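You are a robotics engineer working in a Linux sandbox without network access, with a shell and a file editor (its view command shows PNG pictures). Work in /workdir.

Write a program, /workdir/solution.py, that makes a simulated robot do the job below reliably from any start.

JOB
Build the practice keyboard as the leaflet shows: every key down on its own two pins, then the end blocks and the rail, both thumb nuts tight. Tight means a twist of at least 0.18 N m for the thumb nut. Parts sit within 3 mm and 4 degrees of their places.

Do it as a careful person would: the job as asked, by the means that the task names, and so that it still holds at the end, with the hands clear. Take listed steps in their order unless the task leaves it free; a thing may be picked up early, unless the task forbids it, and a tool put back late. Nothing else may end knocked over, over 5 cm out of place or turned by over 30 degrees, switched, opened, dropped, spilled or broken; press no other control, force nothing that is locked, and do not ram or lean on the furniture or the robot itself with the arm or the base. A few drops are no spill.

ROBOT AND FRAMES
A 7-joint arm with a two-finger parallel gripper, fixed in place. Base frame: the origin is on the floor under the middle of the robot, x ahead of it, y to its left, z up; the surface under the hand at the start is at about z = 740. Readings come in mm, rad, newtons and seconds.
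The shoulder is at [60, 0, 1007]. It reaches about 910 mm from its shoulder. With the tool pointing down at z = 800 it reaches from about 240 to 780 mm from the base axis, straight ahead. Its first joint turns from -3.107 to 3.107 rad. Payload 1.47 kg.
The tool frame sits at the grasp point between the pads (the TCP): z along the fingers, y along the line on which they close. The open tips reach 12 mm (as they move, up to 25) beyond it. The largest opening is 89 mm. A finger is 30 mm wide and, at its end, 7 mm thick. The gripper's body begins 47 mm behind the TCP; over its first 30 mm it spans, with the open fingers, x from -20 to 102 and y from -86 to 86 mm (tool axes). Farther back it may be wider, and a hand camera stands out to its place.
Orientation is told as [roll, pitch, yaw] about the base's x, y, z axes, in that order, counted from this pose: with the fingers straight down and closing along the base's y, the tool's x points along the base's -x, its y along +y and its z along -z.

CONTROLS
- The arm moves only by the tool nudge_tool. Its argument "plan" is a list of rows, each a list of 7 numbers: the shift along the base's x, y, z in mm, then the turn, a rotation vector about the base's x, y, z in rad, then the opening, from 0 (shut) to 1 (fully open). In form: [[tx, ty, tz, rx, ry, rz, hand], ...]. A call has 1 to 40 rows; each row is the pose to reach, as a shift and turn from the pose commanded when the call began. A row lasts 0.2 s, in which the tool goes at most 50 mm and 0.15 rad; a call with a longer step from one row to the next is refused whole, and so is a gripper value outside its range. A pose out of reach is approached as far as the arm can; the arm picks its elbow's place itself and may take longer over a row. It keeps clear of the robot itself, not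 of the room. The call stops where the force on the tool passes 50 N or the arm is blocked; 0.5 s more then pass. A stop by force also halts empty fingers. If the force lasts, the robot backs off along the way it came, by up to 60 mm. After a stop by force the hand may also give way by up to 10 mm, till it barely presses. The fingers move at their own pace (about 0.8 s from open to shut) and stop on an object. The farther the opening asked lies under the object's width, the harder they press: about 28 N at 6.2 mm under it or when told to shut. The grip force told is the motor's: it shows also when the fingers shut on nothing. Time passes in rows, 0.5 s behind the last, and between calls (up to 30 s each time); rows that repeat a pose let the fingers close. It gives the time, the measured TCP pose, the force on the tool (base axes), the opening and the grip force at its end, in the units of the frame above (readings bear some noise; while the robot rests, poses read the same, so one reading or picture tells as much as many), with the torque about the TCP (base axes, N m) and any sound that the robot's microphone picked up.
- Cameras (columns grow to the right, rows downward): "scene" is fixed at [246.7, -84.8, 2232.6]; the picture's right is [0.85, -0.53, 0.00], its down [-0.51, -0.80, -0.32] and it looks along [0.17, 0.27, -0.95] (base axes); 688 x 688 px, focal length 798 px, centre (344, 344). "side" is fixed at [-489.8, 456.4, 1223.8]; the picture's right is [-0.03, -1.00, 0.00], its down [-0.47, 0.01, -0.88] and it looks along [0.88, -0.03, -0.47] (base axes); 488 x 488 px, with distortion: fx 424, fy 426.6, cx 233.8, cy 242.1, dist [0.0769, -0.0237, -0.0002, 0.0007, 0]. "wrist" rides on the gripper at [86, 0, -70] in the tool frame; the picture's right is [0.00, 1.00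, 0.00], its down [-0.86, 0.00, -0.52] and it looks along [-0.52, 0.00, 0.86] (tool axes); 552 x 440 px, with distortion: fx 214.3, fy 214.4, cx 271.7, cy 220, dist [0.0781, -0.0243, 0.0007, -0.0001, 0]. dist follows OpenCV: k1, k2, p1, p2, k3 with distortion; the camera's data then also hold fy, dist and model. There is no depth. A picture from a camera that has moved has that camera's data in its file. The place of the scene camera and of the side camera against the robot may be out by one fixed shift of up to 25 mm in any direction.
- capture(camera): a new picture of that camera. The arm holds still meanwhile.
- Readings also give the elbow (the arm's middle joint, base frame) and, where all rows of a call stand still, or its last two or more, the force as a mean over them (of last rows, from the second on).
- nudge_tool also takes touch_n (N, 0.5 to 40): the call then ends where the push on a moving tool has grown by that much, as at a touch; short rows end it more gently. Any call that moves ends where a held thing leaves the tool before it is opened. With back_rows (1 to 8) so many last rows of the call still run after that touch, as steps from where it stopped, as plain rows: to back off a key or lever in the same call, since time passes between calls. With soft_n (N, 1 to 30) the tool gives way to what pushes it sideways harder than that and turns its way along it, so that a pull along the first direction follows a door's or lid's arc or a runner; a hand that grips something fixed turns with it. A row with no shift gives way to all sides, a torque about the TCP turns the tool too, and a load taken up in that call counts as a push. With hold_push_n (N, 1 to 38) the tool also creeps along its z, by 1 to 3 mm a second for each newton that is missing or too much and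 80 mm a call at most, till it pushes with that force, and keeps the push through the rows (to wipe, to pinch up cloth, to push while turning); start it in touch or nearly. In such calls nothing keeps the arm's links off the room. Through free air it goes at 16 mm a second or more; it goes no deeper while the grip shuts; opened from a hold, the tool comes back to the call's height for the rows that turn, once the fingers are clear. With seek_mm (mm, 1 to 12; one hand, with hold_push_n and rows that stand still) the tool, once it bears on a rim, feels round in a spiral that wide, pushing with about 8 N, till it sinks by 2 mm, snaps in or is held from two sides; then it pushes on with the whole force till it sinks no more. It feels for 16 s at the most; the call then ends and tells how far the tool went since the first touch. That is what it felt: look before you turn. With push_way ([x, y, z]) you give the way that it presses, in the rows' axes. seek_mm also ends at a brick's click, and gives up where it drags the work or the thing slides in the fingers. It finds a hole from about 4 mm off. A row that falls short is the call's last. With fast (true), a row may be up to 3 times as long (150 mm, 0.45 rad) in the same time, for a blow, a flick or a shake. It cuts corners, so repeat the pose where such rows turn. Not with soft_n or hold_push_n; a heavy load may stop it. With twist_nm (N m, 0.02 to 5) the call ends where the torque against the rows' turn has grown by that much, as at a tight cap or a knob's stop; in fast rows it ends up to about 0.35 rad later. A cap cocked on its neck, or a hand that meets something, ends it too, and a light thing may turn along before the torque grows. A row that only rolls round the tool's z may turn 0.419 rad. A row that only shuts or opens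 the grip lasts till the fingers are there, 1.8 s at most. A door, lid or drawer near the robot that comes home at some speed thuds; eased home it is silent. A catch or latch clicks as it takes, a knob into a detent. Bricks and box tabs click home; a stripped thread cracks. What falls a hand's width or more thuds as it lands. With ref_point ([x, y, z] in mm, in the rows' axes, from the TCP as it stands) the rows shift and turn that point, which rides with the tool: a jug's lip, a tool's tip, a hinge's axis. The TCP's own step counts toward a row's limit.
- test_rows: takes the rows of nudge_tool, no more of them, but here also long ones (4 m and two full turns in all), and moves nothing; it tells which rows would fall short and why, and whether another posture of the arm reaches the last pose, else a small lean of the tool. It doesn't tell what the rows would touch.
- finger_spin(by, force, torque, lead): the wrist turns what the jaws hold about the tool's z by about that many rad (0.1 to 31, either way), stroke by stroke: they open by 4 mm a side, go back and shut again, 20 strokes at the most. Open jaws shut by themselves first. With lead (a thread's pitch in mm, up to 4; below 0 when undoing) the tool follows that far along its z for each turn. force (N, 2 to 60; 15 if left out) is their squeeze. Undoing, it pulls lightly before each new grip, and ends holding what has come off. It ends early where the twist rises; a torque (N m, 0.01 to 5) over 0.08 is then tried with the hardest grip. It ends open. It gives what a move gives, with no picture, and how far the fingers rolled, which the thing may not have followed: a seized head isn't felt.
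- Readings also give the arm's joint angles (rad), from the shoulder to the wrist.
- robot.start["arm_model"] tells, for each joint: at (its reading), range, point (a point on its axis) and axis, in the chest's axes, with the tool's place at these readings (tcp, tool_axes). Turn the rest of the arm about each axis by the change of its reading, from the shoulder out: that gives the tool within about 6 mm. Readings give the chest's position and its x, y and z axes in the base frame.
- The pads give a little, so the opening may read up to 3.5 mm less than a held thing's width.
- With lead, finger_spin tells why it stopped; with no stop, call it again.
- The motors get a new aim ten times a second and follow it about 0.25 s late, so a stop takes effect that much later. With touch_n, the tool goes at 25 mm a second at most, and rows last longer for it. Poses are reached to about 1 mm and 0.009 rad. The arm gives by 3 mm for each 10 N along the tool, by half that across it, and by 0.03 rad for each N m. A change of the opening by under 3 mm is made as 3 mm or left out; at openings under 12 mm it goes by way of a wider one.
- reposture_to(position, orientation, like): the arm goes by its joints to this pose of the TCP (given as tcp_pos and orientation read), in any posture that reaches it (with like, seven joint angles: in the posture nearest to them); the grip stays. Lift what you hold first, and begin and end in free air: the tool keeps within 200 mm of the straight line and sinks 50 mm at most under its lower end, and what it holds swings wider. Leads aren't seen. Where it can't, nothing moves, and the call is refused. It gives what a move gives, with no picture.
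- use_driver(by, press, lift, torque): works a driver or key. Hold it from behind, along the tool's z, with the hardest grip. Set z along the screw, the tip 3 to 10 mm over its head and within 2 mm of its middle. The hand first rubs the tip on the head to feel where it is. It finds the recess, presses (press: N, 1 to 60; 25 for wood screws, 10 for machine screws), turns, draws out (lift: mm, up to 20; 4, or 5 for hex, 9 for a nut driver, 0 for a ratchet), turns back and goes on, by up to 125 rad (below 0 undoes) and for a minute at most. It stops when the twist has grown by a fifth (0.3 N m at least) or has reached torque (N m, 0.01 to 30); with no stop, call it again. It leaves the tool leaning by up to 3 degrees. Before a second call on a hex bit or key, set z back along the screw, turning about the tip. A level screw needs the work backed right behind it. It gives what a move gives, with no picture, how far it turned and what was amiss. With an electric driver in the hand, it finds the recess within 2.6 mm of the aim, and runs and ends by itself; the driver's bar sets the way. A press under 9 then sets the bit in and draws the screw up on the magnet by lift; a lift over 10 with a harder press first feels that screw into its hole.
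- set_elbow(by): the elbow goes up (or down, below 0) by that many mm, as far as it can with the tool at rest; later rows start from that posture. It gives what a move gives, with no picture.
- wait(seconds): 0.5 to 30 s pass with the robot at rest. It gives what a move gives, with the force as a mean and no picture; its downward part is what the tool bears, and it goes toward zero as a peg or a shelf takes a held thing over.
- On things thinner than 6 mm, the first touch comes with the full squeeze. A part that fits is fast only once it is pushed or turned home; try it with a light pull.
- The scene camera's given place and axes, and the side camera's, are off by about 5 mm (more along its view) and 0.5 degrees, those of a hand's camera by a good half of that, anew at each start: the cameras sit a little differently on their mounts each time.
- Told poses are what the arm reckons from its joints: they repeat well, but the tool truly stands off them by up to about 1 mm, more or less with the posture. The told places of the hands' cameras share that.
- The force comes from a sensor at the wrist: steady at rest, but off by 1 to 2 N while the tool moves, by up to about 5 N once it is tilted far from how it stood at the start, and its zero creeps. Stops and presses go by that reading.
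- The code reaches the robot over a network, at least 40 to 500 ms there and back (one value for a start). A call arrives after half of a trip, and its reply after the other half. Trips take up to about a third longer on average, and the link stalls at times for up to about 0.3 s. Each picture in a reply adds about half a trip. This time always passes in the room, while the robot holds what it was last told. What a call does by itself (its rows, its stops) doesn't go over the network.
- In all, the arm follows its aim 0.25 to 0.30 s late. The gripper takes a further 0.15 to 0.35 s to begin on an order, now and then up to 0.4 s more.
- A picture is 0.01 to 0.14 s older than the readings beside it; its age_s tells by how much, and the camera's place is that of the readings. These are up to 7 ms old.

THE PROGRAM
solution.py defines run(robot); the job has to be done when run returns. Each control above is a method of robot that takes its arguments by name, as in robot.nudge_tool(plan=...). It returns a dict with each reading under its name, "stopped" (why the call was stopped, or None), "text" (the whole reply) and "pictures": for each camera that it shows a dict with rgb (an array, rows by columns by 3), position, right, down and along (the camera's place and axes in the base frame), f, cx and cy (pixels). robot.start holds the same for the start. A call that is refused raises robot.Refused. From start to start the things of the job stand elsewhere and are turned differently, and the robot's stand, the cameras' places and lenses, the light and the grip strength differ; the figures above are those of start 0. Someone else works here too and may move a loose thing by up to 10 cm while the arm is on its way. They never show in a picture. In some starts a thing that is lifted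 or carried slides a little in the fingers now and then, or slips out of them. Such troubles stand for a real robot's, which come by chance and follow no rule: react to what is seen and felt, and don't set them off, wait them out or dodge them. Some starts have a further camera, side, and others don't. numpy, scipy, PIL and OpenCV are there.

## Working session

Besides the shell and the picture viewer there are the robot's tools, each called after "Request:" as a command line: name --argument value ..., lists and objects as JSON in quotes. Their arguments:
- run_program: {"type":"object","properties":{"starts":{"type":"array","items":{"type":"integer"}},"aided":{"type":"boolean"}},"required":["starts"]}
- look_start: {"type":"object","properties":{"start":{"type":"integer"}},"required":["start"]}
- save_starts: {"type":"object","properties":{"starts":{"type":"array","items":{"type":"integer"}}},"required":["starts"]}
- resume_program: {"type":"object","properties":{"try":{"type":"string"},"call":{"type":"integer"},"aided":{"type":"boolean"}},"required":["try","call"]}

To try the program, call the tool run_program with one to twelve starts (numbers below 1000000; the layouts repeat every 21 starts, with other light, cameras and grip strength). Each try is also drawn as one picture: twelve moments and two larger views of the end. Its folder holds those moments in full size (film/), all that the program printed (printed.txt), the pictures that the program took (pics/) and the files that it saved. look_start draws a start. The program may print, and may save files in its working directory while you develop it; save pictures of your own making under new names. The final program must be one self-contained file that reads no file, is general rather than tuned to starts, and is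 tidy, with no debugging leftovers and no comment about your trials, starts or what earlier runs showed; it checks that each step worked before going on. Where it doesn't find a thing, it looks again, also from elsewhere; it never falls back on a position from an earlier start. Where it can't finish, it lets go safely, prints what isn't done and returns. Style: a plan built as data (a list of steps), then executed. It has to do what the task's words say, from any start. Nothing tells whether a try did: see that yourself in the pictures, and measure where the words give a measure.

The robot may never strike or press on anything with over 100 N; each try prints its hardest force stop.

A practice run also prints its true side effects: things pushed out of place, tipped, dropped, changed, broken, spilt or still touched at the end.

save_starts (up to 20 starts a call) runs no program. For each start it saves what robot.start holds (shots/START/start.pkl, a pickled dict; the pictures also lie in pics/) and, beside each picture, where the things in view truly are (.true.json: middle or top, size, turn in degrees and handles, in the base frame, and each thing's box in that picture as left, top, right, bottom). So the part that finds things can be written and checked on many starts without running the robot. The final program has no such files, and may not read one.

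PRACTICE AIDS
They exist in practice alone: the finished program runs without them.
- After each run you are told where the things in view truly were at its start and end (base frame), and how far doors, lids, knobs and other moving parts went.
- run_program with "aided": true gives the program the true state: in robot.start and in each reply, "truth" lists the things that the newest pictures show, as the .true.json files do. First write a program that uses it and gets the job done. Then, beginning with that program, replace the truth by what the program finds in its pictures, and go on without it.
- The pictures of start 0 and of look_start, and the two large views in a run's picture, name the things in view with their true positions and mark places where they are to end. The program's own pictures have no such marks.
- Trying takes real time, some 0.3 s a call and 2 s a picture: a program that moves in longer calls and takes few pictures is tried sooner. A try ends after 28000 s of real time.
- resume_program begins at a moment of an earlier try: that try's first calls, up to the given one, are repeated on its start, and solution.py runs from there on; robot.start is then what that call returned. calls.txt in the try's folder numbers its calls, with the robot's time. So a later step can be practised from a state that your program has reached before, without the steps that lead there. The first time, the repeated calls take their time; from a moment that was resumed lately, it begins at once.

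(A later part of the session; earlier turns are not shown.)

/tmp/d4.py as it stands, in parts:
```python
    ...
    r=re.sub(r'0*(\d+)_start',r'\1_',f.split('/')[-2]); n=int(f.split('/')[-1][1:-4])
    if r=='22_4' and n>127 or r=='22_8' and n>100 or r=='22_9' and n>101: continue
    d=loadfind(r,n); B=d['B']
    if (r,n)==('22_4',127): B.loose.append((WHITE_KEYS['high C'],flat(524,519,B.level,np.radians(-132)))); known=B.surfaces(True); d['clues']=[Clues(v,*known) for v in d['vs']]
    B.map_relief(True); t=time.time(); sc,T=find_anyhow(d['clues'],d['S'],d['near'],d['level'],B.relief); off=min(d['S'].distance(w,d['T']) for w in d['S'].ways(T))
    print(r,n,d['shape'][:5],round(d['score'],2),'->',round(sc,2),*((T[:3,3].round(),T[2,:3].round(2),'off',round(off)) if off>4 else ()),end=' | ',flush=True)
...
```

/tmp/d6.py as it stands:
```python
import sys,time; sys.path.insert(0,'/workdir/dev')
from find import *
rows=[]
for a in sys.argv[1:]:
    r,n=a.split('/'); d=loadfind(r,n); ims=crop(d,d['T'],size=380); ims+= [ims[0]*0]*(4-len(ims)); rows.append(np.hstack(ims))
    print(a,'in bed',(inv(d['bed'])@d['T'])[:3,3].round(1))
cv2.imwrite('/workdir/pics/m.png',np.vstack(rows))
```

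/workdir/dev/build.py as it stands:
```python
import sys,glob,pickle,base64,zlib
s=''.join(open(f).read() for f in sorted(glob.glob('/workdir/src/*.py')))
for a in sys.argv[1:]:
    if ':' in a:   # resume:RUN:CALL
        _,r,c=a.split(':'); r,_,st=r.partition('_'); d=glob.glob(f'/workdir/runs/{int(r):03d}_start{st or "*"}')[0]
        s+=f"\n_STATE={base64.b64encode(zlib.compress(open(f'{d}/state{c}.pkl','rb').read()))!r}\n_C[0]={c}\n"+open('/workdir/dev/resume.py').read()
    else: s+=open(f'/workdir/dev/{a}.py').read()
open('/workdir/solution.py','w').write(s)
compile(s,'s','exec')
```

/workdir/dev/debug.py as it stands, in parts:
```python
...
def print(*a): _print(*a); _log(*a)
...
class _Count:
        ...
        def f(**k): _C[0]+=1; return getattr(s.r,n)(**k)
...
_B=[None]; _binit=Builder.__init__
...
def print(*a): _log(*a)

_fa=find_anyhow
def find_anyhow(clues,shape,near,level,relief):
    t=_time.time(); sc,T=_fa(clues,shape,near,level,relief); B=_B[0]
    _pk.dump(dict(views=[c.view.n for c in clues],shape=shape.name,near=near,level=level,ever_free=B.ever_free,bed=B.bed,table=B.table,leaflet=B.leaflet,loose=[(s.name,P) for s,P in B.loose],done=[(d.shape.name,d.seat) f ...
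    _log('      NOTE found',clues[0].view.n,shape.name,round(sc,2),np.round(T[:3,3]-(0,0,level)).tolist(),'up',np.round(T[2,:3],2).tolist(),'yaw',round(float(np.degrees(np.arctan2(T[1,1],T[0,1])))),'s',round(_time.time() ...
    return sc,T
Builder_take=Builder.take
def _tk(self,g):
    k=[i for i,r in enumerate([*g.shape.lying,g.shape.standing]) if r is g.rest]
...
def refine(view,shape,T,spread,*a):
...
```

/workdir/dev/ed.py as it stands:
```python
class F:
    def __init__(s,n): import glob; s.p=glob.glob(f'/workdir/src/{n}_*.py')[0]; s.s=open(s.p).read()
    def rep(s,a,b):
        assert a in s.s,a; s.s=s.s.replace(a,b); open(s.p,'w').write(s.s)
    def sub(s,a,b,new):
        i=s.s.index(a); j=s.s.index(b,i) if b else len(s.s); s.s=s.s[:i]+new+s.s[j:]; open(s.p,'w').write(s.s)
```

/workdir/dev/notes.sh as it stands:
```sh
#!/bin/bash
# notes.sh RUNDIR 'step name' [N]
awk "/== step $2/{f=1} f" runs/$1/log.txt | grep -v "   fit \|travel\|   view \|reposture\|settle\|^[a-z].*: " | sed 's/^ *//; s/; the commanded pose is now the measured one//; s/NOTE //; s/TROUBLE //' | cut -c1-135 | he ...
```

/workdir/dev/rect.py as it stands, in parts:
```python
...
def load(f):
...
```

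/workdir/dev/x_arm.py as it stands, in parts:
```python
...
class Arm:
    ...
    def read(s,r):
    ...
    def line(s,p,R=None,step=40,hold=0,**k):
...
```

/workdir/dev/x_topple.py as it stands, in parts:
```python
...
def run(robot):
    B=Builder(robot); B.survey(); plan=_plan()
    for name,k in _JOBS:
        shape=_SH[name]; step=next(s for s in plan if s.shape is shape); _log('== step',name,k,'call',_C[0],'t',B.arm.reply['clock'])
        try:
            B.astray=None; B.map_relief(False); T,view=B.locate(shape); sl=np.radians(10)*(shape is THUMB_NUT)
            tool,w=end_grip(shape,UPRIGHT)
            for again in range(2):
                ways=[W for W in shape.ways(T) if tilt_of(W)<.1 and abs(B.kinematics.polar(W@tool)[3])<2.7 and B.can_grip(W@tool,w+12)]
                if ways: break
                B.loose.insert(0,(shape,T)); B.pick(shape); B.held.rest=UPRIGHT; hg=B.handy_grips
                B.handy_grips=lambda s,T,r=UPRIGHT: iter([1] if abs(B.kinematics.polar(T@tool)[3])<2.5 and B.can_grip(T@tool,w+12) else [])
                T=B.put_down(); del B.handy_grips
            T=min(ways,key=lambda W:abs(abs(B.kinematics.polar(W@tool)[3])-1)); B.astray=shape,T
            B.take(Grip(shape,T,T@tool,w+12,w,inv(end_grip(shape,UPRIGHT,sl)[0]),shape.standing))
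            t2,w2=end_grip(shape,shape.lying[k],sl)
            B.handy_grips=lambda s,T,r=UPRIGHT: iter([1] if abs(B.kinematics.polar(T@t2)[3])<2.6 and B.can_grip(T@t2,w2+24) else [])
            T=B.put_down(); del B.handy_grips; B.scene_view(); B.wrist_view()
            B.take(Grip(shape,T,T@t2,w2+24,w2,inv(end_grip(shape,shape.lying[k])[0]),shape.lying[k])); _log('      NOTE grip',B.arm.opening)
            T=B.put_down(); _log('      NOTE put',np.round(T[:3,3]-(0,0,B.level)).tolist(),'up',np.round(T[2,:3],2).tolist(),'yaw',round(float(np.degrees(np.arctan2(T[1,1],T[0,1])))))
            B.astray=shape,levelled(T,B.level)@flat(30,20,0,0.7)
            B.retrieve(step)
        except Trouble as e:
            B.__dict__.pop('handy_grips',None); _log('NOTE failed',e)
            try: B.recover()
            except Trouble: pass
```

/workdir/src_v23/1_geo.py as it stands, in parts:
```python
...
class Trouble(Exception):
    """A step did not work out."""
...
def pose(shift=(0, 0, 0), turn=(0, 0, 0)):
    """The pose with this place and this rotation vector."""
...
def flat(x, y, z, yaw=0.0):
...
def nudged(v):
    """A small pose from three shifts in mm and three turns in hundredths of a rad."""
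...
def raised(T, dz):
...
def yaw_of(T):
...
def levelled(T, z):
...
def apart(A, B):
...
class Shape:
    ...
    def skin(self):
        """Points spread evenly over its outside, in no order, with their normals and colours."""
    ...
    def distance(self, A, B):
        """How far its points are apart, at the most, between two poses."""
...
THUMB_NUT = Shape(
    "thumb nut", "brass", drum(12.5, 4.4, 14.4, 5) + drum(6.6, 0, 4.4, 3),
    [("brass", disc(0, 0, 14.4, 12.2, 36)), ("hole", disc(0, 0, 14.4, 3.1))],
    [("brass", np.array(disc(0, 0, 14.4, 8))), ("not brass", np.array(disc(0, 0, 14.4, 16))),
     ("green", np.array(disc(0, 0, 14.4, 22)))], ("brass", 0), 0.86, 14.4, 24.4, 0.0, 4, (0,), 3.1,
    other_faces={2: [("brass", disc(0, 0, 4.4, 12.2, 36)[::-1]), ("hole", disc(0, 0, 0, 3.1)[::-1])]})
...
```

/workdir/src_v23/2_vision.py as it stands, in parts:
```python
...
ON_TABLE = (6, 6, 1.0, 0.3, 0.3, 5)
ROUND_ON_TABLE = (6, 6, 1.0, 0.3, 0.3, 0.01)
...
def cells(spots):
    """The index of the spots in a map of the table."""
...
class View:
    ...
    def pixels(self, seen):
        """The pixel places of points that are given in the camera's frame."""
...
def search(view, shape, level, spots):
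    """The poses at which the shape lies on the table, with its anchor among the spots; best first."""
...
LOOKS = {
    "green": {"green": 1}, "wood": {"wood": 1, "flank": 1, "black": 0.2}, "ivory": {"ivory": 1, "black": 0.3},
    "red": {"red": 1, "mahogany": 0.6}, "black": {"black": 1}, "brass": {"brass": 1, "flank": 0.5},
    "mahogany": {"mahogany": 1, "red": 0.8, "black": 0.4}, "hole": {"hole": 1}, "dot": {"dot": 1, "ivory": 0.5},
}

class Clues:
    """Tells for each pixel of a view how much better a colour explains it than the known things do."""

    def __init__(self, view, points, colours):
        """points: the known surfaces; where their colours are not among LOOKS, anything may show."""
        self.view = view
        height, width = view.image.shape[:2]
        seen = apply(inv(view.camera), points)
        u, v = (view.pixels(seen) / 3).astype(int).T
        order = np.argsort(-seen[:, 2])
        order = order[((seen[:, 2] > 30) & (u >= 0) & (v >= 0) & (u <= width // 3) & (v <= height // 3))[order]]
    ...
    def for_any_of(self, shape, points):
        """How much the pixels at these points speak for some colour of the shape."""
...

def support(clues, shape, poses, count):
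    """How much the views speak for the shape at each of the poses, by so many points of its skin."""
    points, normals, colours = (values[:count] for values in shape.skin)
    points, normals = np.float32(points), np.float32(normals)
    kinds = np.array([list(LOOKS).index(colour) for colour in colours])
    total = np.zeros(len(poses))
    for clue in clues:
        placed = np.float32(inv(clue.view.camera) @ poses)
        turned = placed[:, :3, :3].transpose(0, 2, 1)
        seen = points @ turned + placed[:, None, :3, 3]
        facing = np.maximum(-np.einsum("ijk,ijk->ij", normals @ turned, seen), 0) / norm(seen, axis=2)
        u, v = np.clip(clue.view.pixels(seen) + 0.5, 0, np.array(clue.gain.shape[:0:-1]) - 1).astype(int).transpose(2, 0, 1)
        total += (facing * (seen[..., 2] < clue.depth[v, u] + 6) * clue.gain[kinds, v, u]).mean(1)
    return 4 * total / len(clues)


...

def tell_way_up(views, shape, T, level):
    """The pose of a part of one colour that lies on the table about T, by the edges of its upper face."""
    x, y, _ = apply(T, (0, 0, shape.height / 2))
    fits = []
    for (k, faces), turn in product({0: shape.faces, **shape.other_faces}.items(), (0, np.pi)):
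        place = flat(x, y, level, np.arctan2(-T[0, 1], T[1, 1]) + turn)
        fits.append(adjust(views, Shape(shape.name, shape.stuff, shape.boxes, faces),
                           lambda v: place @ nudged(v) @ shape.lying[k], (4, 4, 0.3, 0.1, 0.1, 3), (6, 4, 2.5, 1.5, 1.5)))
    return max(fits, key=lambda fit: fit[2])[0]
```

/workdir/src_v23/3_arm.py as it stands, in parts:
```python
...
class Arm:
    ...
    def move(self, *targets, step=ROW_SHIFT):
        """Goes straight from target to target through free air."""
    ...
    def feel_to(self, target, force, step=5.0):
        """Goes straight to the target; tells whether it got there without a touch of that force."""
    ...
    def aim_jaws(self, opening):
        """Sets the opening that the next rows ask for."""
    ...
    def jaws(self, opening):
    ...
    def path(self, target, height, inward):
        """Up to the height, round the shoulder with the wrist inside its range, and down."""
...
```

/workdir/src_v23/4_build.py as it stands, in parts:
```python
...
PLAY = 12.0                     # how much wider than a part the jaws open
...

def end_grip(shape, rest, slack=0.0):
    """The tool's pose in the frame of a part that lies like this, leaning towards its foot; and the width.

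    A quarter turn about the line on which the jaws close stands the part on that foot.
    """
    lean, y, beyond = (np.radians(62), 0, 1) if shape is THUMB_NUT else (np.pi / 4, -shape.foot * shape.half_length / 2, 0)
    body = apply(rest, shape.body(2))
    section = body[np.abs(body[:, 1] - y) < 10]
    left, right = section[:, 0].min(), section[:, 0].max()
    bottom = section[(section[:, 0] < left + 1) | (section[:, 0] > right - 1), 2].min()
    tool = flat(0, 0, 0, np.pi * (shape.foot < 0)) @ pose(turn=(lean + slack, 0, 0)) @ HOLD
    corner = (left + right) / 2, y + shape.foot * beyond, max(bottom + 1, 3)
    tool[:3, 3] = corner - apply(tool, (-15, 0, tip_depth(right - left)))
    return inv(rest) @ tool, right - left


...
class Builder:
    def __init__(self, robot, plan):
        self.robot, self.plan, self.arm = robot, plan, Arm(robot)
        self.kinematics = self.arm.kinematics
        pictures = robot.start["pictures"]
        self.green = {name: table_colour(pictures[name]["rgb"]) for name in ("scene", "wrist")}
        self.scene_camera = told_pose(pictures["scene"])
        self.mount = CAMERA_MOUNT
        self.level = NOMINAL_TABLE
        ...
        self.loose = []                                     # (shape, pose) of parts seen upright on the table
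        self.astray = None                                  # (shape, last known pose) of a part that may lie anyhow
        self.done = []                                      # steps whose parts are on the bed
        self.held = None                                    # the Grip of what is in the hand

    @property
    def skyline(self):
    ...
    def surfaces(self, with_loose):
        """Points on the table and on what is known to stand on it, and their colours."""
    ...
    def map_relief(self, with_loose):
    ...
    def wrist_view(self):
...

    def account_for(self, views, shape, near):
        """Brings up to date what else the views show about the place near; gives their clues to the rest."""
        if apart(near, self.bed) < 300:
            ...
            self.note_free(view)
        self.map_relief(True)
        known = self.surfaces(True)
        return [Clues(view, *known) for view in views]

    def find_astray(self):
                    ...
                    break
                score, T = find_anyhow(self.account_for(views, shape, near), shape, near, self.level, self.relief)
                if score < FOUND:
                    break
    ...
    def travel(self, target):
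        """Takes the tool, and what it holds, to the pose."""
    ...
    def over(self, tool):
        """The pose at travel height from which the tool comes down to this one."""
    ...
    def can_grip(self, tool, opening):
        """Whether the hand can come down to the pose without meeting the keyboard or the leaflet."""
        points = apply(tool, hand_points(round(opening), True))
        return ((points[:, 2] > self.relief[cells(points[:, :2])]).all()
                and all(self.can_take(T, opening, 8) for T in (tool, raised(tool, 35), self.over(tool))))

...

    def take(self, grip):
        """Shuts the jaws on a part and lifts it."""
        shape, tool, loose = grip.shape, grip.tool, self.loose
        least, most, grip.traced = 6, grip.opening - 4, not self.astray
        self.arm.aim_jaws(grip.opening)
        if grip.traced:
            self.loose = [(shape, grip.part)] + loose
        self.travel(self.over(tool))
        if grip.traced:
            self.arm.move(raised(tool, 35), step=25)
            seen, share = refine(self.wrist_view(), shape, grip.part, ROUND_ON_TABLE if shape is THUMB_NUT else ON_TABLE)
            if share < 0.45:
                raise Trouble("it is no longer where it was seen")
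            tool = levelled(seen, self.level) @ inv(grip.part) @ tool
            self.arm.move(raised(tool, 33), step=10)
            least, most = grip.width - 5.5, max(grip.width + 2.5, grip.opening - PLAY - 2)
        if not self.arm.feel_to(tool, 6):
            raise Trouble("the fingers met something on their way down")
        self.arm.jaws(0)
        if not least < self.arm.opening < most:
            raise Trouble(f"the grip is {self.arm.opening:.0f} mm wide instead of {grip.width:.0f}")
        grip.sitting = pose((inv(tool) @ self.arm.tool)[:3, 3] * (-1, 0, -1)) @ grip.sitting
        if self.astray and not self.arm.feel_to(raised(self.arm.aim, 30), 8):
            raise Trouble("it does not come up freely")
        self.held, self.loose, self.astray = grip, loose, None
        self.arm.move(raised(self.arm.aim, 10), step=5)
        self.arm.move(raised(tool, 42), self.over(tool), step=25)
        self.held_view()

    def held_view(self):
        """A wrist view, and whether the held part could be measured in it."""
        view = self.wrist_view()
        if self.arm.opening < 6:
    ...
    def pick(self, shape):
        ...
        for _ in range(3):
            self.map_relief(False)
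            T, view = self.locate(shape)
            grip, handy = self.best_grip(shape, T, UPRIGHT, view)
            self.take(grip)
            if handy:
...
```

```bash
cd /workdir && awk '/== step key F sharp/{f=1} f' runs/024_start9/log.txt | grep -v "   fit \|settle" | cut -c1-130 | sed -n 6,24p; dev/notes.sh 024_start9 "right thumb nut" 22 | cut -c1-150; python3 /tmp/d6.py 24_9/349 24_9/364
```

```text
      travel 1 [1.37, 545.16, 875.04, -2.46, -0.0, 0.0] dq [-0.2, 0.0, 0.3, -0.0, -0.1, 0.0, 0.1]
    view 158 take t 1260.7 call 580
      ! 1268.9 call 585 ['move', 'take'] stopped in row 4: the held thing left the tool [] [167.1 535.4 847. ] [0.1, 0.1, -0.8] 0.
      TROUBLE ('a move was stopped: stopped in row 4: the held thing left the tool; the commanded pose is now the measured one',) 
key F sharp: a move was stopped: stopped in row 4: the held thing left the tool; the commanded pose is now the measured one
      travel 1 [1.46, 509.28, 868.27, -2.23, -0.0, -0.15] dq [-0.3, 0.0, 0.3, -0.0, -0.1, 0.0, 0.1]
    view 159 look_around t 1276.0 call 590
      travel 1 [1.44, 573.58, 868.27, -0.74, -0.0, -0.15] dq [-0.0, 0.0, 0.1, 0.0, -0.0, 0.0, 0.0]
    view 160 look_around t 1280.0 call 592
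      travel 1 [1.32, 570.67, 868.27, 0.74, -0.0, -0.15] dq [0.1, 0.0, -0.2, -0.0, 0.1, 0.0, -0.1]
    view 161 look_around t 1284.0 call 594
      travel 1 [1.32, 505.86, 868.27, 2.23, -0.0, -0.15] dq [0.3, 0.0, -0.3, -0.0, 0.1, 0.0, -0.1]
    view 162 look_around t 1288.0 call 596
      NOTE found 159 black key 0.0 [331.0, 414.0, 44.0] up [0.85, -0.32, -0.42] yaw -106 s 12
      travel 1 [1.54, 380.0, 1050.04, 0.0, -0.0, 0.45] dq [0.5, -0.1, -0.4, -0.0, -0.4, 0.1, 0.3]
    view 163 suspects t 1308.4 call 598
      reposture [1.0, -1.0, -0.7, 2.5, -0.8, 1.1, 0.6] [0.5, -0.7, -0.4, 2.5, -0.4, 1.0, 0.3] [0.5, -0.7, -0.3, 2.5, -0.4, 1.0, 0.
      reposture [0.5, -0.7, -0.3, 2.5, -0.4, 1.0, 0.3] [0.0, -0.7, -0.0, 2.5, 0.0, 0.9, -0.0] [0.0, -0.7, 0.0, 2.5, -0.0, 0.9, 0.0
      travel 4 [0.04, 380.0, 1050.04, 0.0, -0.0, 0.45] dq [0.0, -0.0, -0.0, 0.0, -0.0, 0.0, 0.0]
== step right thumb nut call 1238 t 2993.4 real 2902
let fall at [110.0, 66.0, 135.0] yaw -15
('test',) 3012.8 call 1252
found 349 thumb nut 2.01 [607.0, 396.0, -3.0] up [0.07, 0.11, 0.99] yaw -95 s 14
found 353 thumb nut 2.32 [606.0, 397.0, -3.0] up [0.01, 0.15, 0.99] yaw -123 s 14
take for rest [2] [0.63, 671.32, 768.44, 2.77, -0.0, 0.0] 24.7
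! 3095.3 call 1276 ['feel_to', 'take'] stopped in row 7: the held thing left the tool [] [603.7 393.5 794.5] [0.0, 0.6, -0.1] 0.0
('it does not come up freely',) 3095.3 call 1276
found 357 thumb nut 2.33 [606.0, 397.0, -4.0] up [-0.15, -0.0, 0.99] yaw 149 s 12
take for rest [2] [0.64, 674.1, 768.44, -1.97, -0.0, 0.0] 24.7
! 3159.9 call 1299 ['feel_to', 'put_down'] stopped in row 21: touch [] [676.8 298.2 768.3] [-0.2, 0.8, 0.2] 25.7
found 364 thumb nut 2.32 [671.0, 296.0, -4.0] up [0.13, -0.02, 0.99] yaw -40 s 12
take for rest [4] [0.45, 666.21, 767.97, -0.17, -0.0, 1.08] 24.7
! 3237.7 call 1326 ['feel_to', 'put_down'] stopped in row 21: touch [] [619.1 197.  770.4] [-0.4, 0.9, -0.6] 24.1
take for rest [0] [0.3, 561.12, 770.43, 2.57, -0.0, -0.31] 24.7
! 3296.5 call 1351 ['feel_to', 'put_down'] stopped in row 20: touch [] [585.1 155.7 770.9] [0.7, 0.5, 0.2] 24.1
found 374 thumb nut 2.43 [591.0, 168.0, 0.0] up [-0.02, 0.02, 1.0] yaw 108 s 12
! 3359.3 call 1378 ['feel_to', 'lower'] stopped in row 12: touch [] [541.5 314.1 832.9] [0.4, 1.1, -1.7] 24.1
reached 63.9 k 0 of 64.0
! 3424.1 call 1380 ['fit', 'carry_out']  ['fingers rolled: 19.024', 'strokes: 7'] [541.5 313.7 834.4] [-0.2, 0.6, 0.1] 37.3
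! 3486.2 call 1381 ['fit', 'carry_out']  ['fingers rolled: 15.708', 'strokes: 6'] [541.5 313.7 832.1] [-0.6, 1.1, -0.2] 36.3
! 3532.5 call 1382 ['fit', 'carry_out'] the twist at the wrist rose to the torque asked for ['fingers rolled: 6.807', 'strokes: 5'] [54
24_9/349 in bed [101.4 162.9  -3.8]
24_9/364 in bed [217.8 132.5  -3.8]
```

View /workdir/pics/m.png

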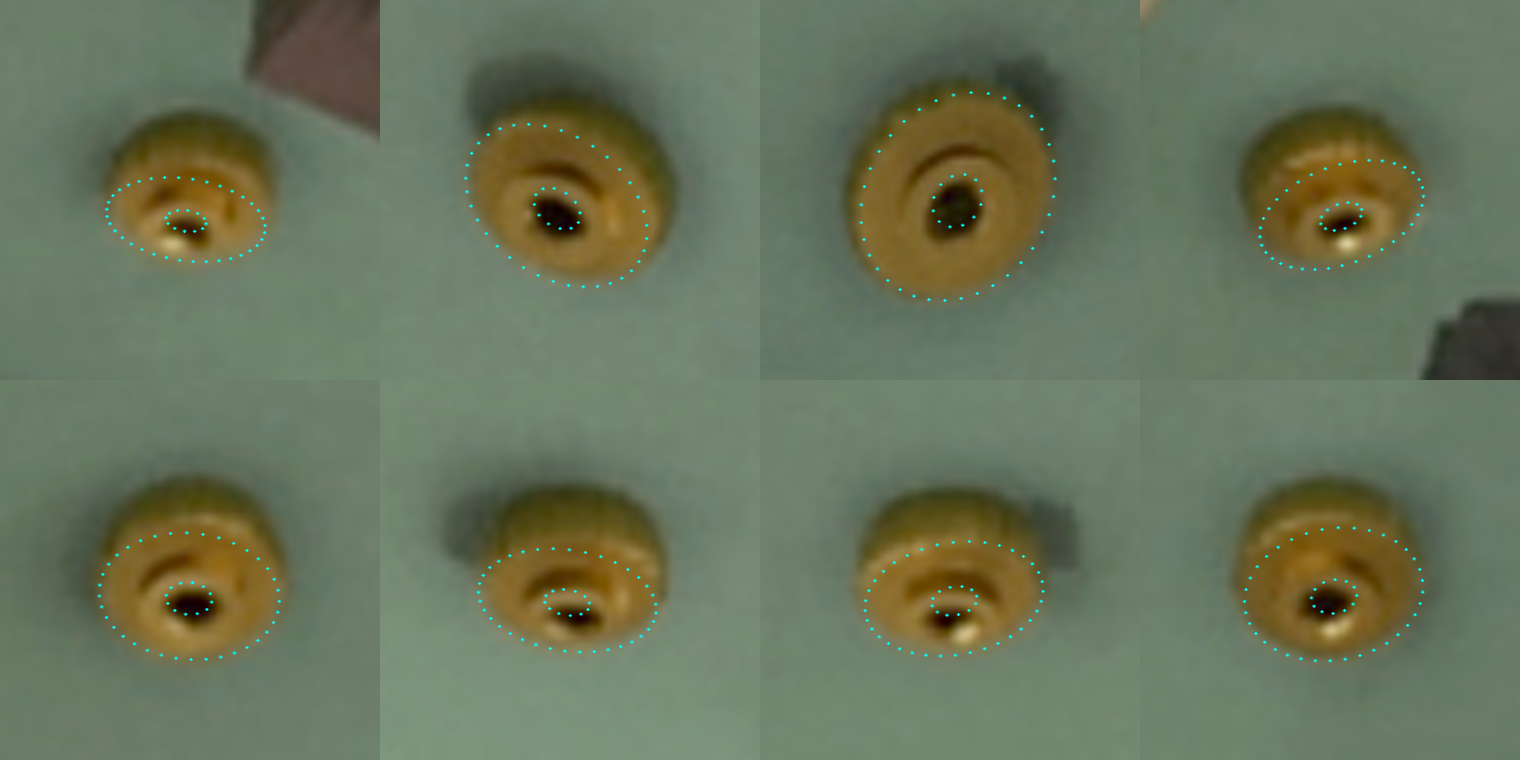

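```bash
cd /workdir && python3 - <<'E'
import pickle,numpy as np,glob
d=pickle.load(open('runs/024_start9/f159.pkl','rb')); print(d['near'][:3,3].round(),[(n[:5],T[:2,3].round().tolist()) for n,T in d['loose']])
for c in (404,540,573):
    s=pickle.load(open(f'runs/024_start9/state{c}.pkl','rb')); print(c,[T[:2,3].round().tolist() for n,T in s['loose'] if n=='black key'])
E
```

```text
[159. 529. 740.] [('black', [160.0, 528.0]), ('end b', [156.0, 652.0]), ('thumb', [446.0, 571.0]), ('thumb', [543.0, 489.0]), ('black', [487.0, 55.0]), ('end b', [754.0, 96.0]), ('rail', [321.0, 211.0]), ('black', [-6.0, 662.0]), ('D', [470.0, 74.0])]
404 [[643.0, 232.0], [487.0, 55.0], [293.0, 578.0], [628.0, 397.0], [-6.0, 662.0], [151.0, 405.0]]
540 [[160.0, 528.0], [487.0, 55.0], [293.0, 578.0], [-6.0, 662.0], [151.0, 405.0]]
573 [[160.0, 528.0], [487.0, 55.0], [-6.0, 662.0], [151.0, 405.0]]
```

```bash
cd /workdir && python3 - <<'E'
import sys; sys.path.insert(0,'dev')
from ed import F
v=F(2); f=F(4)
v.sub("def support(clues, shape, poses, count):","def tell_way_up",'''class Hunt:
    """Looks for a part that may lie in any way, by the clues of several views and the relief under it."""

    def __init__(self, clues, shape, relief, level):
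        self.clues, self.shape, self.relief, self.level = clues, shape, relief, level
        self.solid = cv2.erode(np.float32(relief), np.ones((3, 3)))
        self.kinds = np.array([list(LOOKS).index(colour) for colour in shape.skin[2]])
        self.middle = pose((0, 0, shape.height / 2))

    def support(self, poses, count):
        """How much speaks for the part at each of the poses, by so many points of its skin."""
        points, normals = (np.float32(values[:count]) for values in self.shape.skin[:2])

        def placed(frames):
            turns = np.float32(frames[:, :3, :3]).transpose(0, 2, 1)
            return points @ turns + np.float32(frames[:, None, :3, 3]), normals @ turns

        world, _ = placed(poses)
        total = -np.clip((self.solid[cells(world[..., :2])] - world[..., 2] - 1.5) / 6, 0, 1).mean(1)
        for clue in self.clues:
            seen, outward = placed(inv(clue.view.camera) @ poses)
            facing = np.maximum(-np.einsum("ijk,ijk->ij", outward, seen), 0) / norm(seen, axis=2)
            last = np.array(clue.depth.shape[::-1]) - 1
            u, v = np.clip(clue.view.pixels(seen) + 0.5, 0, last).astype(int).transpose(2, 0, 1)
            gain = clue.gain[self.kinds[:count], v, u] * (seen[..., 2] < clue.depth[v, u] + 6)
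            total += (facing * gain).mean(1) / len(self.clues)
        return 4 * total

    def climb(self, T, spread, count):
        """The best supported pose near T, and its support."""
        chance, middle = np.random.default_rng(0), self.middle
        swing = 96 / self.shape.half_length
        spread = spread * np.array([1, 1.5, 1, swing, 6, swing])
        for _ in range(7):
            steps = chance.normal(size=(40, 6)) * spread
            steps = np.vstack([steps, -steps])
            scores = self.support(T @ middle @ np.array([nudged(step) for step in steps]) @ inv(middle), count)
            best = steps[np.argsort(-scores)[:12]]
            T = T @ middle @ nudged(best.mean(0)) @ inv(middle)
            spread = 0.5 * spread + 0.45 * np.sqrt((best ** 2).mean(0))
        return self.support(T[None], count)[0], T

    def likely_axes(self, near):
        """Poses whose y axes run where the views show something as long as the part."""
        step, reach = 4, 50
        length = int(0.9 * self.shape.half_length / step) * (self.shape is not THUMB_NUT)
        heights = np.arange(7, 92, 6)
        across = np.arange(-reach - length, reach + length + 1) * step
        grid = np.stack(np.meshgrid(near[0, 3] + across, near[1, 3] + across, self.level + heights, indexing="ij"), -1)
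        volume = np.moveaxis(sum(clue.for_any_of(self.shape, grid) for clue in self.clues), 2, 0).copy()
        shares, size = np.linspace(-1, 1, 11), 2 * reach + 1
        rods = list(product(np.arange(0, np.pi, 0.07) if length else [0], *[range(0, len(heights), 2)] * 2))
        best, which = np.full((size, size), -np.inf), np.zeros((size, size), int)
        for index, (yaw, front, rear) in enumerate(rods):
            if length or front == rear:
                offsets = np.c_[np.interp(shares, (-1, 1), (front, rear)),
                                length * (1 + np.outer(shares, (-np.sin(yaw), np.cos(yaw))))]
                score = sum(volume[k, i:i + size, j:j + size] for k, i, j in np.round(offsets).astype(int))
                which[score > best] = index
                best = np.maximum(best, score)
        for _ in range(5):
            i, j = np.unravel_index(best.argmax(), best.shape)
            best[max(i - 5, 0):i + 6, max(j - 5, 0):j + 6] = -np.inf
            yaw, front, rear = rods[which[i, j]]
            pitch = np.arctan2(heights[rear] - heights[front], 2 * length * step)
            yield flat(*grid[i + length, j + length, (front + rear) // 2], yaw) @ pose(turn=(pitch, 0, 0))

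    def likely_falls(self, near):
        """The best supported of many poses in which a part that fell from the pose near may lie on the relief."""
        chance, count = np.random.default_rng(0), 30000
        scatter = chance.normal(size=(3, count)) * chance.choice((0.4, 1, 2), count)
        middles, yaws = near[:2, 3] + 25 * scatter[:2].T, yaw_of(near) + 0.3 * scatter[2]
        along = np.linspace(-1, 1, 31) * self.shape.half_length
        under = self.relief[cells(middles[:, None] + along[:, None] * np.c_[-np.sin(yaws), np.cos(yaws)][:, None])]
        slopes = np.linspace(-0.3, 0.3, 13)
        heights = np.array([(under - slope * along).max(1) for slope in slopes])
        pitches = slopes[heights.argmin(0)] + chance.normal(0, 0.04, count)
        rolls = chance.integers(0, 8, count) * np.pi / 4
        poses = np.tile(np.eye(4), (count, 1, 1))
        poses[:, :3, :3] = Rotation.from_euler("ZXY", np.c_[yaws, pitches, rolls]).as_matrix()
        poses[:, :3, 3] = np.c_[middles, heights.min(0) + self.shape.height / 2 + chance.uniform(-10, 4, count)]
        poses = poses @ inv(self.middle)
        for keep, points in ((1500, 100), (30, 500)):
            scores = np.concatenate([self.support(chunk, points) for chunk in np.array_split(poses, 20)])
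            poses = poses[np.argsort(-scores)[:keep]]
        return list(poses)

    def best_about(self, near):
        """The best supported pose about the pose near, and its support."""
        def turned(turns, rolls):
            return [flat(0, 0, 0, 2 * np.pi * turn / turns) @ pose(turn=(0, 2 * np.pi * roll / rolls, 0)) @ inv(self.middle)
                    for turn, roll in product(range(turns), range(rolls))]

        guesses = [axis @ way for axis in self.likely_axes(near) for way in turned(4 if self.shape is THUMB_NUT else 2, 4)]
        guesses += [near] + self.likely_falls(near)
        for spread, count, keep, ways in HUNT_STAGES:
            found = sorted((self.climb(T, spread, count) for T in guesses), key=lambda hit: -hit[0])
            distinct = []
            for _, T in found:
                if len(distinct) < keep and all(self.shape.distance(T, other) > 5 for other in distinct):
                    distinct.append(T)
            guesses = [T @ self.middle @ way for T in distinct for way in turned(*ways)]
        return found[0]


''')
v.rep('''

class Clues:''','''
# For each stage of a hunt: its step, its skin points, the poses kept, and their turns and rolls that are tried next.
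HUNT_STAGES = ((3, 250, 12, (1, 1)), (2, 700, 2, (2, 8)), (3, 500, 8, (1, 1)), (1.5, 1000, 3, (1, 1)), (1, 4000, 1, (1, 1)))


class Clues:''')
f.rep('''    def account_for(self, views, shape, near):
        """Brings up to date what else the views show about the place near; gives their clues to the rest."""''','''    def hunt(self, views, shape, near):
        """Notes what else the views show about the pose near; gives the support and pose of the part among it."""''')
f.rep('''        self.map_relief(True)
        known = self.surfaces(True)
        return [Clues(view, *known) for view in views]
''','''        self.map_relief(False)
        known = self.surfaces(True)
        return Hunt([Clues(view, *known) for view in views], shape, self.relief, self.level).best_about(near)
''')
f.rep("find_anyhow(self.account_for(views, shape, near), shape, near, self.level, self.relief)","self.hunt(views, shape, near)")
f.rep('''        self.astray = None
        raise Trouble(f"the {shape.name} is nowhere to be seen")''','''        self.astray, self.loose = None, []
        raise Trouble(f"the {shape.name} is nowhere to be seen")''')
f.sub("    def take(self, grip):","    def held_view",'''    def take(self, grip):
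        """Shuts the jaws on a part and lifts it."""
        shape, tool = grip.shape, grip.tool
        others = [(kind, T) for kind, T in self.loose if apart(T, grip.part) > 20]
        least, most, grip.traced = 6, grip.opening - 4, not self.astray
        self.arm.aim_jaws(grip.opening)
        if grip.traced:
            self.loose = [(shape, grip.part)] + others
        self.travel(self.over(tool))
        self.arm.move(backed_off(tool, 35), step=25)
        if grip.traced:
            seen, share = refine(self.wrist_view(), shape, grip.part, ROUND_ON_TABLE if shape is THUMB_NUT else ON_TABLE)
            if share < 0.45:
                raise Trouble("it is no longer where it was seen")
            tool = levelled(seen, self.level) @ inv(grip.part) @ tool
            self.arm.move(backed_off(tool, 33), step=10)
            least, most = grip.width - 5.5, max(grip.width + 2.5, grip.opening - PLAY - 2)
        self.failed_grips = self.failed_grips[-2:] + [tool]
        if not self.arm.feel_to(tool, 6):
            raise Trouble("the fingers met something on their way down")
        self.arm.jaws(0)
        if not least < self.arm.opening < most:
            raise Trouble(f"the grip is {self.arm.opening:.0f} mm wide instead of {grip.width:.0f}")
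        grip.sitting = pose((inv(tool) @ self.arm.tool)[:3, 3] * (-1, 0, -1)) @ grip.sitting
        if self.astray and not self.arm.feel_to(raised(self.arm.aim, 30), 8):
            raise Trouble("it does not come up freely")
        self.held, self.loose, self.astray, self.failed_grips = grip, others, None, []
        self.arm.move(raised(self.arm.aim, 10), step=5)
        self.arm.move(raised(tool, 42), self.over(tool), step=25)
        self.held_view()

''')
f.rep('''        self.held = None                                    # the Grip of what is in the hand
''','''        self.held = None                                    # the Grip of what is in the hand
        self.failed_grips = []                              # the tool's poses in the last grips, if these failed
''')
f.rep('''        """Whether the hand can come down to the pose without meeting the keyboard or the leaflet."""
''','''        """Whether the hand can come down to the pose without meeting the keyboard or the leaflet."""
        if any(norm((tool - other)[:3, 3]) < 12 and abs(tool[:3, 1] @ other[:3, 1]) > 0.95 for other in self.failed_grips):
            return False
''')
f.rep('''def end_grip(''','''def backed_off(tool, distance):
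    """The pose above this one from which the open jaws come down without moving across their line."""
    return pose(distance * (np.array([0, 0, 1]) - tool[2, 1] * tool[:3, 1])) @ tool


def end_grip(''')
s=open('dev/debug.py').read()
s=s.replace('''_fa=find_anyhow
def find_anyhow(clues,shape,near,level,relief):
    t=_time.time(); sc,T=_fa(clues,shape,near,level,relief); B=_B[0]''','''_fa=Hunt.best_about
def _fa2(self,near):
    t=_time.time(); sc,T=_fa(self,near); B=_B[0]; clues,shape,level=self.clues,self.shape,self.level''').replace("    return sc,T\n","    return sc,T\nHunt.best_about=_fa2\n")
open('dev/debug.py','w').write(s)
s=open('/tmp/d4.py').read().replace("B.map_relief(True)","B.map_relief(False)").replace("find_anyhow(d['clues'],d['S'],d['near'],d['level'],B.relief)","Hunt(d['clues'],d['S'],B.relief,d['level']).best_about(d['near'])").replace("or r=='22_9' and n>101","or r=='22_9' and n>101 or r=='24_4' and n>104 or r=='24_8' and n>88"); open('dev/refind.py','w').write(s)
E
python3 dev/build.py debug; (python3 dev/refind.py '024_start[48]' '022*' > /tmp/a.txt & python3 dev/refind.py '024_start9' > /tmp/b.txt; wait); cat /tmp/a.txt /tmp/b.txt
```

```text
24_4 71 high  0.89 -> 0.9 [528. 550. 739.] [ 0. -0.  1.] off 5 | 24_4 75 high  1.41 -> 1.42 | 24_4 99 black 0.66 -> 0.65 | 24_4 104 black 0.66 -> 0.65 | 24_8 78 high  0.5 -> 0.48 [522.  41. 784.] [-0.08 -0.01 -1.  ] off 27 | 24_8 83 high  0.49 -> 0.46 [522.  42. 784.] [-0.08 -0.01 -1.  ] off 25 | 24_8 88 high  0.5 -> 0.47 [522.  41. 784.] [-0.08 -0.01 -1.  ] off 25 | 22_4 16 C 1.63 -> 1.72 | 22_4 23 C 1.67 -> 1.48 | 22_4 33 C 2.15 -> 1.94 | 22_4 56 E 0.27 -> 0.66 [365. 445. 787.] [-0.87  0.    0.49] off 32 | 22_4 70 E 0.27 -> 0.69 [366. 445. 787.] [-0.87  0.    0.49] off 32 | 22_4 84 E 0.41 -> 0.69 | 22_4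 91 E 2.14 -> 1.88 | 22_4 101 E 2.15 -> 1.92 | 22_4 127 G 1.52 -> 0.92 [380. 425. 784.] [0.04 0.03 1.  ] off 281 | 22_8 19 C 0.83 -> 0.97 | 22_8 24 C 0.91 -> 1.03 | 22_8 31 C 2.37 -> 2.3 | 22_8 58 E 0.44 -> 0.71 [512. 148. 782.] [-0.96  0.11  0.24] off 15 | 22_8 65 E 2.11 -> 2.03 | 22_8 88 G 0.71 -> 1.02 | 22_8 95 G 2.55 -> 2.51 | 22_9 14 C 0.75 -> 0.92 | 22_9 21 C 2.45 -> 2.21 | 22_9 31 C 2.21 -> 1.98 | 22_9 37 C 2.24 -> 1.96 | 22_9 65 E 0.55 -> 0.76 | 22_9 72 E 2.39 -> 2.1 | 22_9 82 E 2.09 -> 1.9 | 22_9 88 E 2.2 -> 1.93 | 22_9 95 E 2.4 -> 2.12 | 22_9 101 E 0.0 -> 0.0 [452. 120. 824.] [0.87 0.43 0.25] off 86 | 13
24_9 30 E 1.93 -> 1.93 | 24_9 82 high  0.46 -> 0.46 | 24_9 89 high  1.68 -> 1.69 | 24_9 99 high  2.03 -> 2.03 | 24_9 115 black 1.05 -> 1.03 | 24_9 120 black 1.03 -> 1.01 | 24_9 127 black 2.14 -> 2.14 | 24_9 137 black 1.03 -> 1.03 | 24_9 159 black 0.0 -> 0.0 [344. 350. 816.] [-0.85  0.47  0.22] off 160 | 24_9 171 black 1.35 -> 1.34 | 24_9 178 black 2.22 -> 2.21 | 24_9 188 black 1.15 -> 1.18 | 24_9 211 black 0.84 -> 0.83 | 24_9 216 black 0.94 -> 0.93 | 24_9 223 black 2.25 -> 2.24 | 24_9 234 black 0.99 -> 0.99 | 24_9 250 end b 1.89 -> 1.89 | 24_9 272 end b 1.9 -> 1.9 | 24_9 279 end b 1.95 -> 1.93 | 24_9 289 end b 1.87 -> 1.85 | 24_9 305 rail 0.53 -> 0.53 | 24_9 312 rail 2.2 -> 2.18 | 24_9 318 rail 2.24 -> 2.23 | 24_9 333 thumb 2.19 -> 2.19 | 24_9 349 thumb 2.01 -> 2.0 [607. 398. 755.] [ 0.04  0.06 -1.  ] off 27 | 24_9 353 thumb 2.32 -> 2.29 [608. 398. 755.] [-0.03  0.09 -1.  ] off 27 | 24_9 357 thumb 2.33 -> 2.31 [607. 399. 754.] [ 0.08 -0.04 -1.  ] off 27 | 24_9 364 thumb 2.32 -> 2.33 [673. 296. 755.] [ 0.06  0.04 -1.  ] off 27 | 24_9 374 thumb 2.43 -> 2.43 | 17
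```

```bash
cd /workdir && python3 dev/build.py debug x_drop && rm -rf src_v25 && cp -r src src_v25
```

```text
(no output)
```

Request:
run_program --starts '[4,8,14]'

```text
start 4: the program ran to its end; ended at 3257 s after 1273 calls; force stops 0; side effects: none; picture: runs/025_start4/film.png
truly, at the start (base frame, mm): key bed middle [407.0, 407.0, 776.0], turned -45.0 degrees; red dot piano key middle [178.0, 538.0, 750.0], turned -147.0 degrees; orange dot piano key middle [735.0, 217.0, 750.0], turned -49.0 degrees; yellow dot piano key middle [393.0, 204.0, 750.0], turned 42.0 degrees; green dot piano key middle [131.0, 455.0, 750.0], turned -122.0 degrees; blue dot piano key middle [46.0, 431.0, 750.0], turned 50.0 degrees; purple dot piano key middle [556.0, 148.0, 750.0], turned 53.0 degrees; pink dot piano key middle [254.0, 618.0, 750.0], turned 38.0 degrees; wide red dot piano key middle [524.0, 519.0, 750.0], turned -132.0 degrees; black piano key middle [179.0, 732.0, 755.0], turned 121.0 degrees; black piano key middle [315.0, 726.0, 755.0], turned -52.0 degrees; black piano key middle [238.0, 235.0, 755.0], turned 45.0 degrees; black piano key middle [684.0, 284.0, 755.0], turned 124.0 degrees; black piano key middle [568.0, 232.0, 755.0], turned 37.0 degrees; end block middle [90.0, 805.0, 755.0], turned -14.0 degrees; end block middle [813.0, 192.0, 755.0], turned -55.0 degrees
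truly, at the end (base frame, mm): key bed middle [407.0, 406.0, 776.0], turned -45.0 degrees; red dot piano key middle [349.0, 465.0, 772.0], turned -46.0 degrees; orange dot piano key middle [366.0, 448.0, 772.0], turned -46.0 degrees; yellow dot piano key middle [383.0, 432.0, 772.0], turned -46.0 degrees; green dot piano key middle [399.0, 415.0, 772.0], turned -46.0 degrees; blue dot piano key middle [415.0, 398.0, 772.0], turned -46.0 degrees; purple dot piano key middle [432.0, 382.0, 772.0], turned -46.0 degrees; pink dot piano key middle [448.0, 365.0, 772.0], turned -46.0 degrees; wide red dot piano key middle [465.0, 348.0, 772.0], turned -45.0 degrees; black piano key middle [443.0, 408.0, 777.0], turned -46.0 degrees; black piano key middle [424.0, 427.0, 777.0], turned -45.0 degrees; black piano key middle [395.0, 457.0, 777.0], turned -45.0 degrees; black piano key middle [461.0, 389.0, 777.0], turned -45.0 degrees; black piano key middle [374.0, 477.0, 777.0], turned -45.0 degrees; end block middle [484.0, 328.0, 770.0], turned -46.0 degrees; end block middle [330.0, 485.0, 770.0], turned -45.0 degrees

start 8: the program ran to its end; ended at 3227 s after 1268 calls; force stops 0; side effects: none; picture: runs/025_start8/film.png
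truly, at the start (base frame, mm): key bed middle [524.0, 135.0, 776.0], turned -90.0 degrees; red dot piano key middle [465.0, 640.0, 750.0], turned 177.0 degrees; orange dot piano key middle [550.0, -104.0, 750.0], turned 150.0 degrees; yellow dot piano key middle [384.0, -132.0, 750.0], turned 4.0 degrees; green dot piano key middle [628.0, 427.0, 750.0], turned 179.0 degrees; blue dot piano key middle [367.0, 444.0, 750.0], turned 176.0 degrees; purple dot piano key middle [293.0, -112.0, 750.0], turned 179.0 degrees; pink dot piano key middle [300.0, 391.0, 750.0], turned 1.0 degrees; wide red dot piano key middle [646.0, -120.0, 750.0], turned 0.0 degrees; black piano key middle [685.0, 350.0, 755.0], turned -175.0 degrees; black piano key middle [457.0, 473.0, 755.0], turned -132.0 degrees; black piano key middle [337.0, -92.0, 755.0], turned -2.0 degrees; black piano key middle [706.0, -257.0, 755.0], turned -160.0 degrees; black piano key middle [583.0, -304.0, 755.0], turned 63.0 degrees; end block middle [617.0, 651.0, 755.0], turned -9.0 degrees; end block middle [447.0, -273.0, 755.0], turned -9.0 degrees
truly, at the end (base frame, mm): key bed middle [524.0, 135.0, 776.0], turned -90.0 degrees; red dot piano key middle [524.0, 217.0, 772.0], turned -90.0 degrees; orange dot piano key middle [524.0, 194.0, 772.0], turned -90.0 degrees; yellow dot piano key middle [524.0, 170.0, 772.0], turned -90.0 degrees; green dot piano key middle [524.0, 146.0, 772.0], turned -90.0 degrees; blue dot piano key middle [524.0, 123.0, 772.0], turned -90.0 degrees; purple dot piano key middle [525.0, 99.0, 772.0], turned -90.0 degrees; pink dot piano key middle [525.0, 76.0, 772.0], turned -90.0 degrees; wide red dot piano key middle [525.0, 53.0, 772.0], turned -90.0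 degrees; black piano key middle [550.0, 208.0, 777.0], turned -90.0 degrees; black piano key middle [551.0, 138.0, 777.0], turned -90.0 degrees; black piano key middle [551.0, 180.0, 777.0], turned -90.0 degrees; black piano key middle [551.0, 111.0, 777.0], turned -90.0 degrees; black piano key middle [551.0, 85.0, 777.0], turned -89.0 degrees; end block middle [525.0, 24.0, 770.0], turned -90.0 degrees; end block middle [523.0, 245.0, 770.0], turned -89.0 degrees

start 14: the program ran to its end; ended at 3486 s after 1374 calls; force stops 0; side effects: none; picture: runs/025_start14/film.png
truly, at the start (base frame, mm): key bed middle [475.0, -200.0, 776.0], turned -90.0 degrees; red dot piano key middle [400.0, 108.0, 750.0], turned 179.0 degrees; orange dot piano key middle [504.0, -452.0, 750.0], turned -1.0 degrees; yellow dot piano key middle [652.0, -460.0, 750.0], turned -177.0 degrees; green dot piano key middle [690.0, 195.0, 750.0], turned -91.0 degrees; blue dot piano key middle [277.0, 97.0, 750.0], turned 174.0 degrees; purple dot piano key middle [408.0, -502.0, 750.0], turned -2.0 degrees; pink dot piano key middle [457.0, 161.0, 750.0], turned -173.0 degrees; wide red dot piano key middle [588.0, -469.0, 750.0], turned 5.0 degrees; black piano key middle [344.0, 111.0, 755.0], turned -16.0 degrees; black piano key middle [549.0, 58.0, 755.0], turned 175.0 degrees; black piano key middle [459.0, -614.0, 755.0], turned -179.0 degrees; black piano key middle [466.0, -423.0, 755.0], turned -3.0 degrees; black piano key middle [308.0, -531.0, 755.0], turned 42.0 degrees; end block middle [419.0, 360.0, 755.0], turned 44.0 degrees; end block middle [576.0, -680.0, 755.0], turned 69.0 degrees
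truly, at the end (base frame, mm): key bed middle [474.0, -200.0, 776.0], turned -90.0 degrees; red dot piano key middle [475.0, -117.0, 772.0], turned -90.0 degrees; orange dot piano key middle [475.0, -141.0, 772.0], turned -91.0 degrees; yellow dot piano key middle [475.0, -165.0, 772.0], turned -90.0 degrees; green dot piano key middle [474.0, -188.0, 772.0], turned -90.0 degrees; blue dot piano key middle [475.0, -212.0, 772.0], turned -91.0 degrees; purple dot piano key middle [474.0, -235.0, 772.0], turned -91.0 degrees; pink dot piano key middle [474.0, -258.0, 772.0], turned -91.0 degrees; wide red dot piano key middle [474.0, -282.0, 772.0], turned -91.0 degrees; black piano key middle [502.0, -155.0, 777.0], turned -91.0 degrees; black piano key middle [502.0, -127.0, 777.0], turned -91.0 degrees; black piano key middle [501.0, -224.0, 777.0], turned -91.0 degrees; black piano key middle [501.0, -250.0, 777.0], turned -90.0 degrees; black piano key middle [501.0, -197.0, 777.0], turned -91.0 degrees; end block middle [473.0, -310.0, 770.0], turned -91.0 degrees; end block middle [475.0, -90.0, 770.0], turned -91.0 degrees
```

```bash
cd /workdir; cat > dev/short.py <<'E'
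import sys,glob,re,collections
for r in sys.argv[1:]:
  r,_,s=r.partition('_')
  for d in sorted(glob.glob(f'/workdir/runs/{int(r):03d}_start{s or "*"}')):
    L=open(d+'/log.txt').read().split('\n'); cur='survey'; out=collections.OrderedDict(); seats=[]; nuts=[]; miss=0
    for l in L:
        t=None
        if l.startswith('== step'): cur=re.sub(r'== step (?:key )?(.*) call (\d+).*',r'\1@\2',l)
        elif l.startswith('   seat'): seats.append([float(x) for x in l.split()[-3:]])
        elif 'reached' in l:
            miss+=l.split()[3]!='0'
            if int(l.split()[3])==5: t='k5'
        elif 'fingers rolled' in l: nuts.append(re.sub(r".*rolled: ([-\d.]*).*",r"\1",l)[:3].rstrip('.')+'T'*('torque asked' in l))
        elif 'TROUBLE' in l: t='DROP' if 'left the tool' in l else re.sub(r".*\(['\"](.*)['\"],\).*",r"\1",l)[:48]
        elif 'NOTE found' in l: t='f'+l.split()[2]+'='+re.search(r' (-?\d\.\d+) \[',l)[1]
        elif 'NOTE stock' in l: t='stock'+l.split()[-1]
        elif 'REFUSED' in l: t='refused'
        elif l.startswith('      !') and re.search('force on the tool passed|blocked|50 N|crack',l): t='FORCE '+l.strip()[:90]
        if t: out.setdefault(cur,[]).append(t)
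    a=seats or [[0,0,0]]
    print(d.split('/')[-1],'|',L[-2][:40],'| seats',len(seats),max(x[0] for x in a),min(x[1] for x in a),min(x[2] for x in a),max(x[2] for x in a),'| retries',miss,'| nuts',' '.join(nuts))
    for k,v in out.items(): print('    ',k+':',', '.join(v)[:400])
E
python3 dev/short.py 25
```

```text
025_start14 | The keyboard is built. | seats 19 1.8 0.59 -6.8 0.2 | retries 6 | nuts 18 15 3.8T 0.0T 19 15 6.3T 0.0T
     high C@241: test, f72=0.49, the fingers met something on their way down, f77=0.49, f84=1.62, f94=2.01
     C sharp@382: test, f110=1.01, f117=2.0, f127=0.98
     F sharp@530: test, f150=1.2, f157=2.15, f167=1.0
     A sharp@705: test, f195=1.31, f202=2.14, f212=0.96
     left end block@826: test, f233=1.21, f240=2.12
     right end block@923: test, f256=1.34, f263=2.18, f273=1.91
     rail@1049: test, it is not felt down in its seat, f289=0.32, f293=1.23, f300=2.27
     left thumb nut@1141: test, f316=1.5, f323=2.39
     right thumb nut@1221: test, f339=1.02, f346=2.26, f356=2.18
025_start4 | The keyboard is built. | seats 20 2.1 0.52 -7.1 0.4 | retries 1 | nuts 18 15 3.3T 0.0T 19 15 3.8T 0.0T
     survey: stock18
     high C@210: test, it is not felt down in its seat, f67=1.08, f71=1.92, f78=2.49, f85=2.03, f95=2.03
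     C sharp@372: test, f111=0.65, f118=1.51
     F sharp@475: test, f141=0.92, f148=2.21, f158=1.18
     A sharp@660: test, f192=1.18, f199=2.26, f209=1.23
     left end block@788: test, f231=1.3, f238=2.01
     right end block@889: test, f260=1.53, f267=2.24
     rail@991: test, it is not felt down in its seat, f283=0.98, f287=1.26, f294=2.22
     left thumb nut@1079: test, f310=2.15, f317=2.36
     right thumb nut@1158: test, f333=1.78, it does not come up freely, f338=1.76, the grip is 0 mm wide instead of 25, f343=1.99, f350=2.36
025_start8 | The keyboard is built. | seats 19 1.66 0.54 -6.8 0.3 | retries 1 | nuts 19 15 3.8T 0.0T 18 16 3.3T 0.0T
     survey: stock18
     high C@254: it is no longer where it was seen, test, f78=0.46, the grip is 0 mm wide instead of 22, f83=0.45, f90=2.11, f100=2.05
     C sharp@403: test, f121=0.87, f128=1.82, f138=1.01
     F sharp@566: test, f161=0.97, f168=1.7
     A sharp@675: test, f191=1.27, f198=2.03, f208=1.15
     left end block@793: test, f225=1.27, f232=2.2
     right end block@876: test, f253=1.48
     rail@966: test, it is not felt down in its seat, f274=1.44, f278=1.67, f285=2.13
     left thumb nut@1058: test, f301=1.47, f305=1.89, f315=2.03
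     right thumb nut@1174: test, f331=0.51, f335=1.74, f341=2.25
```

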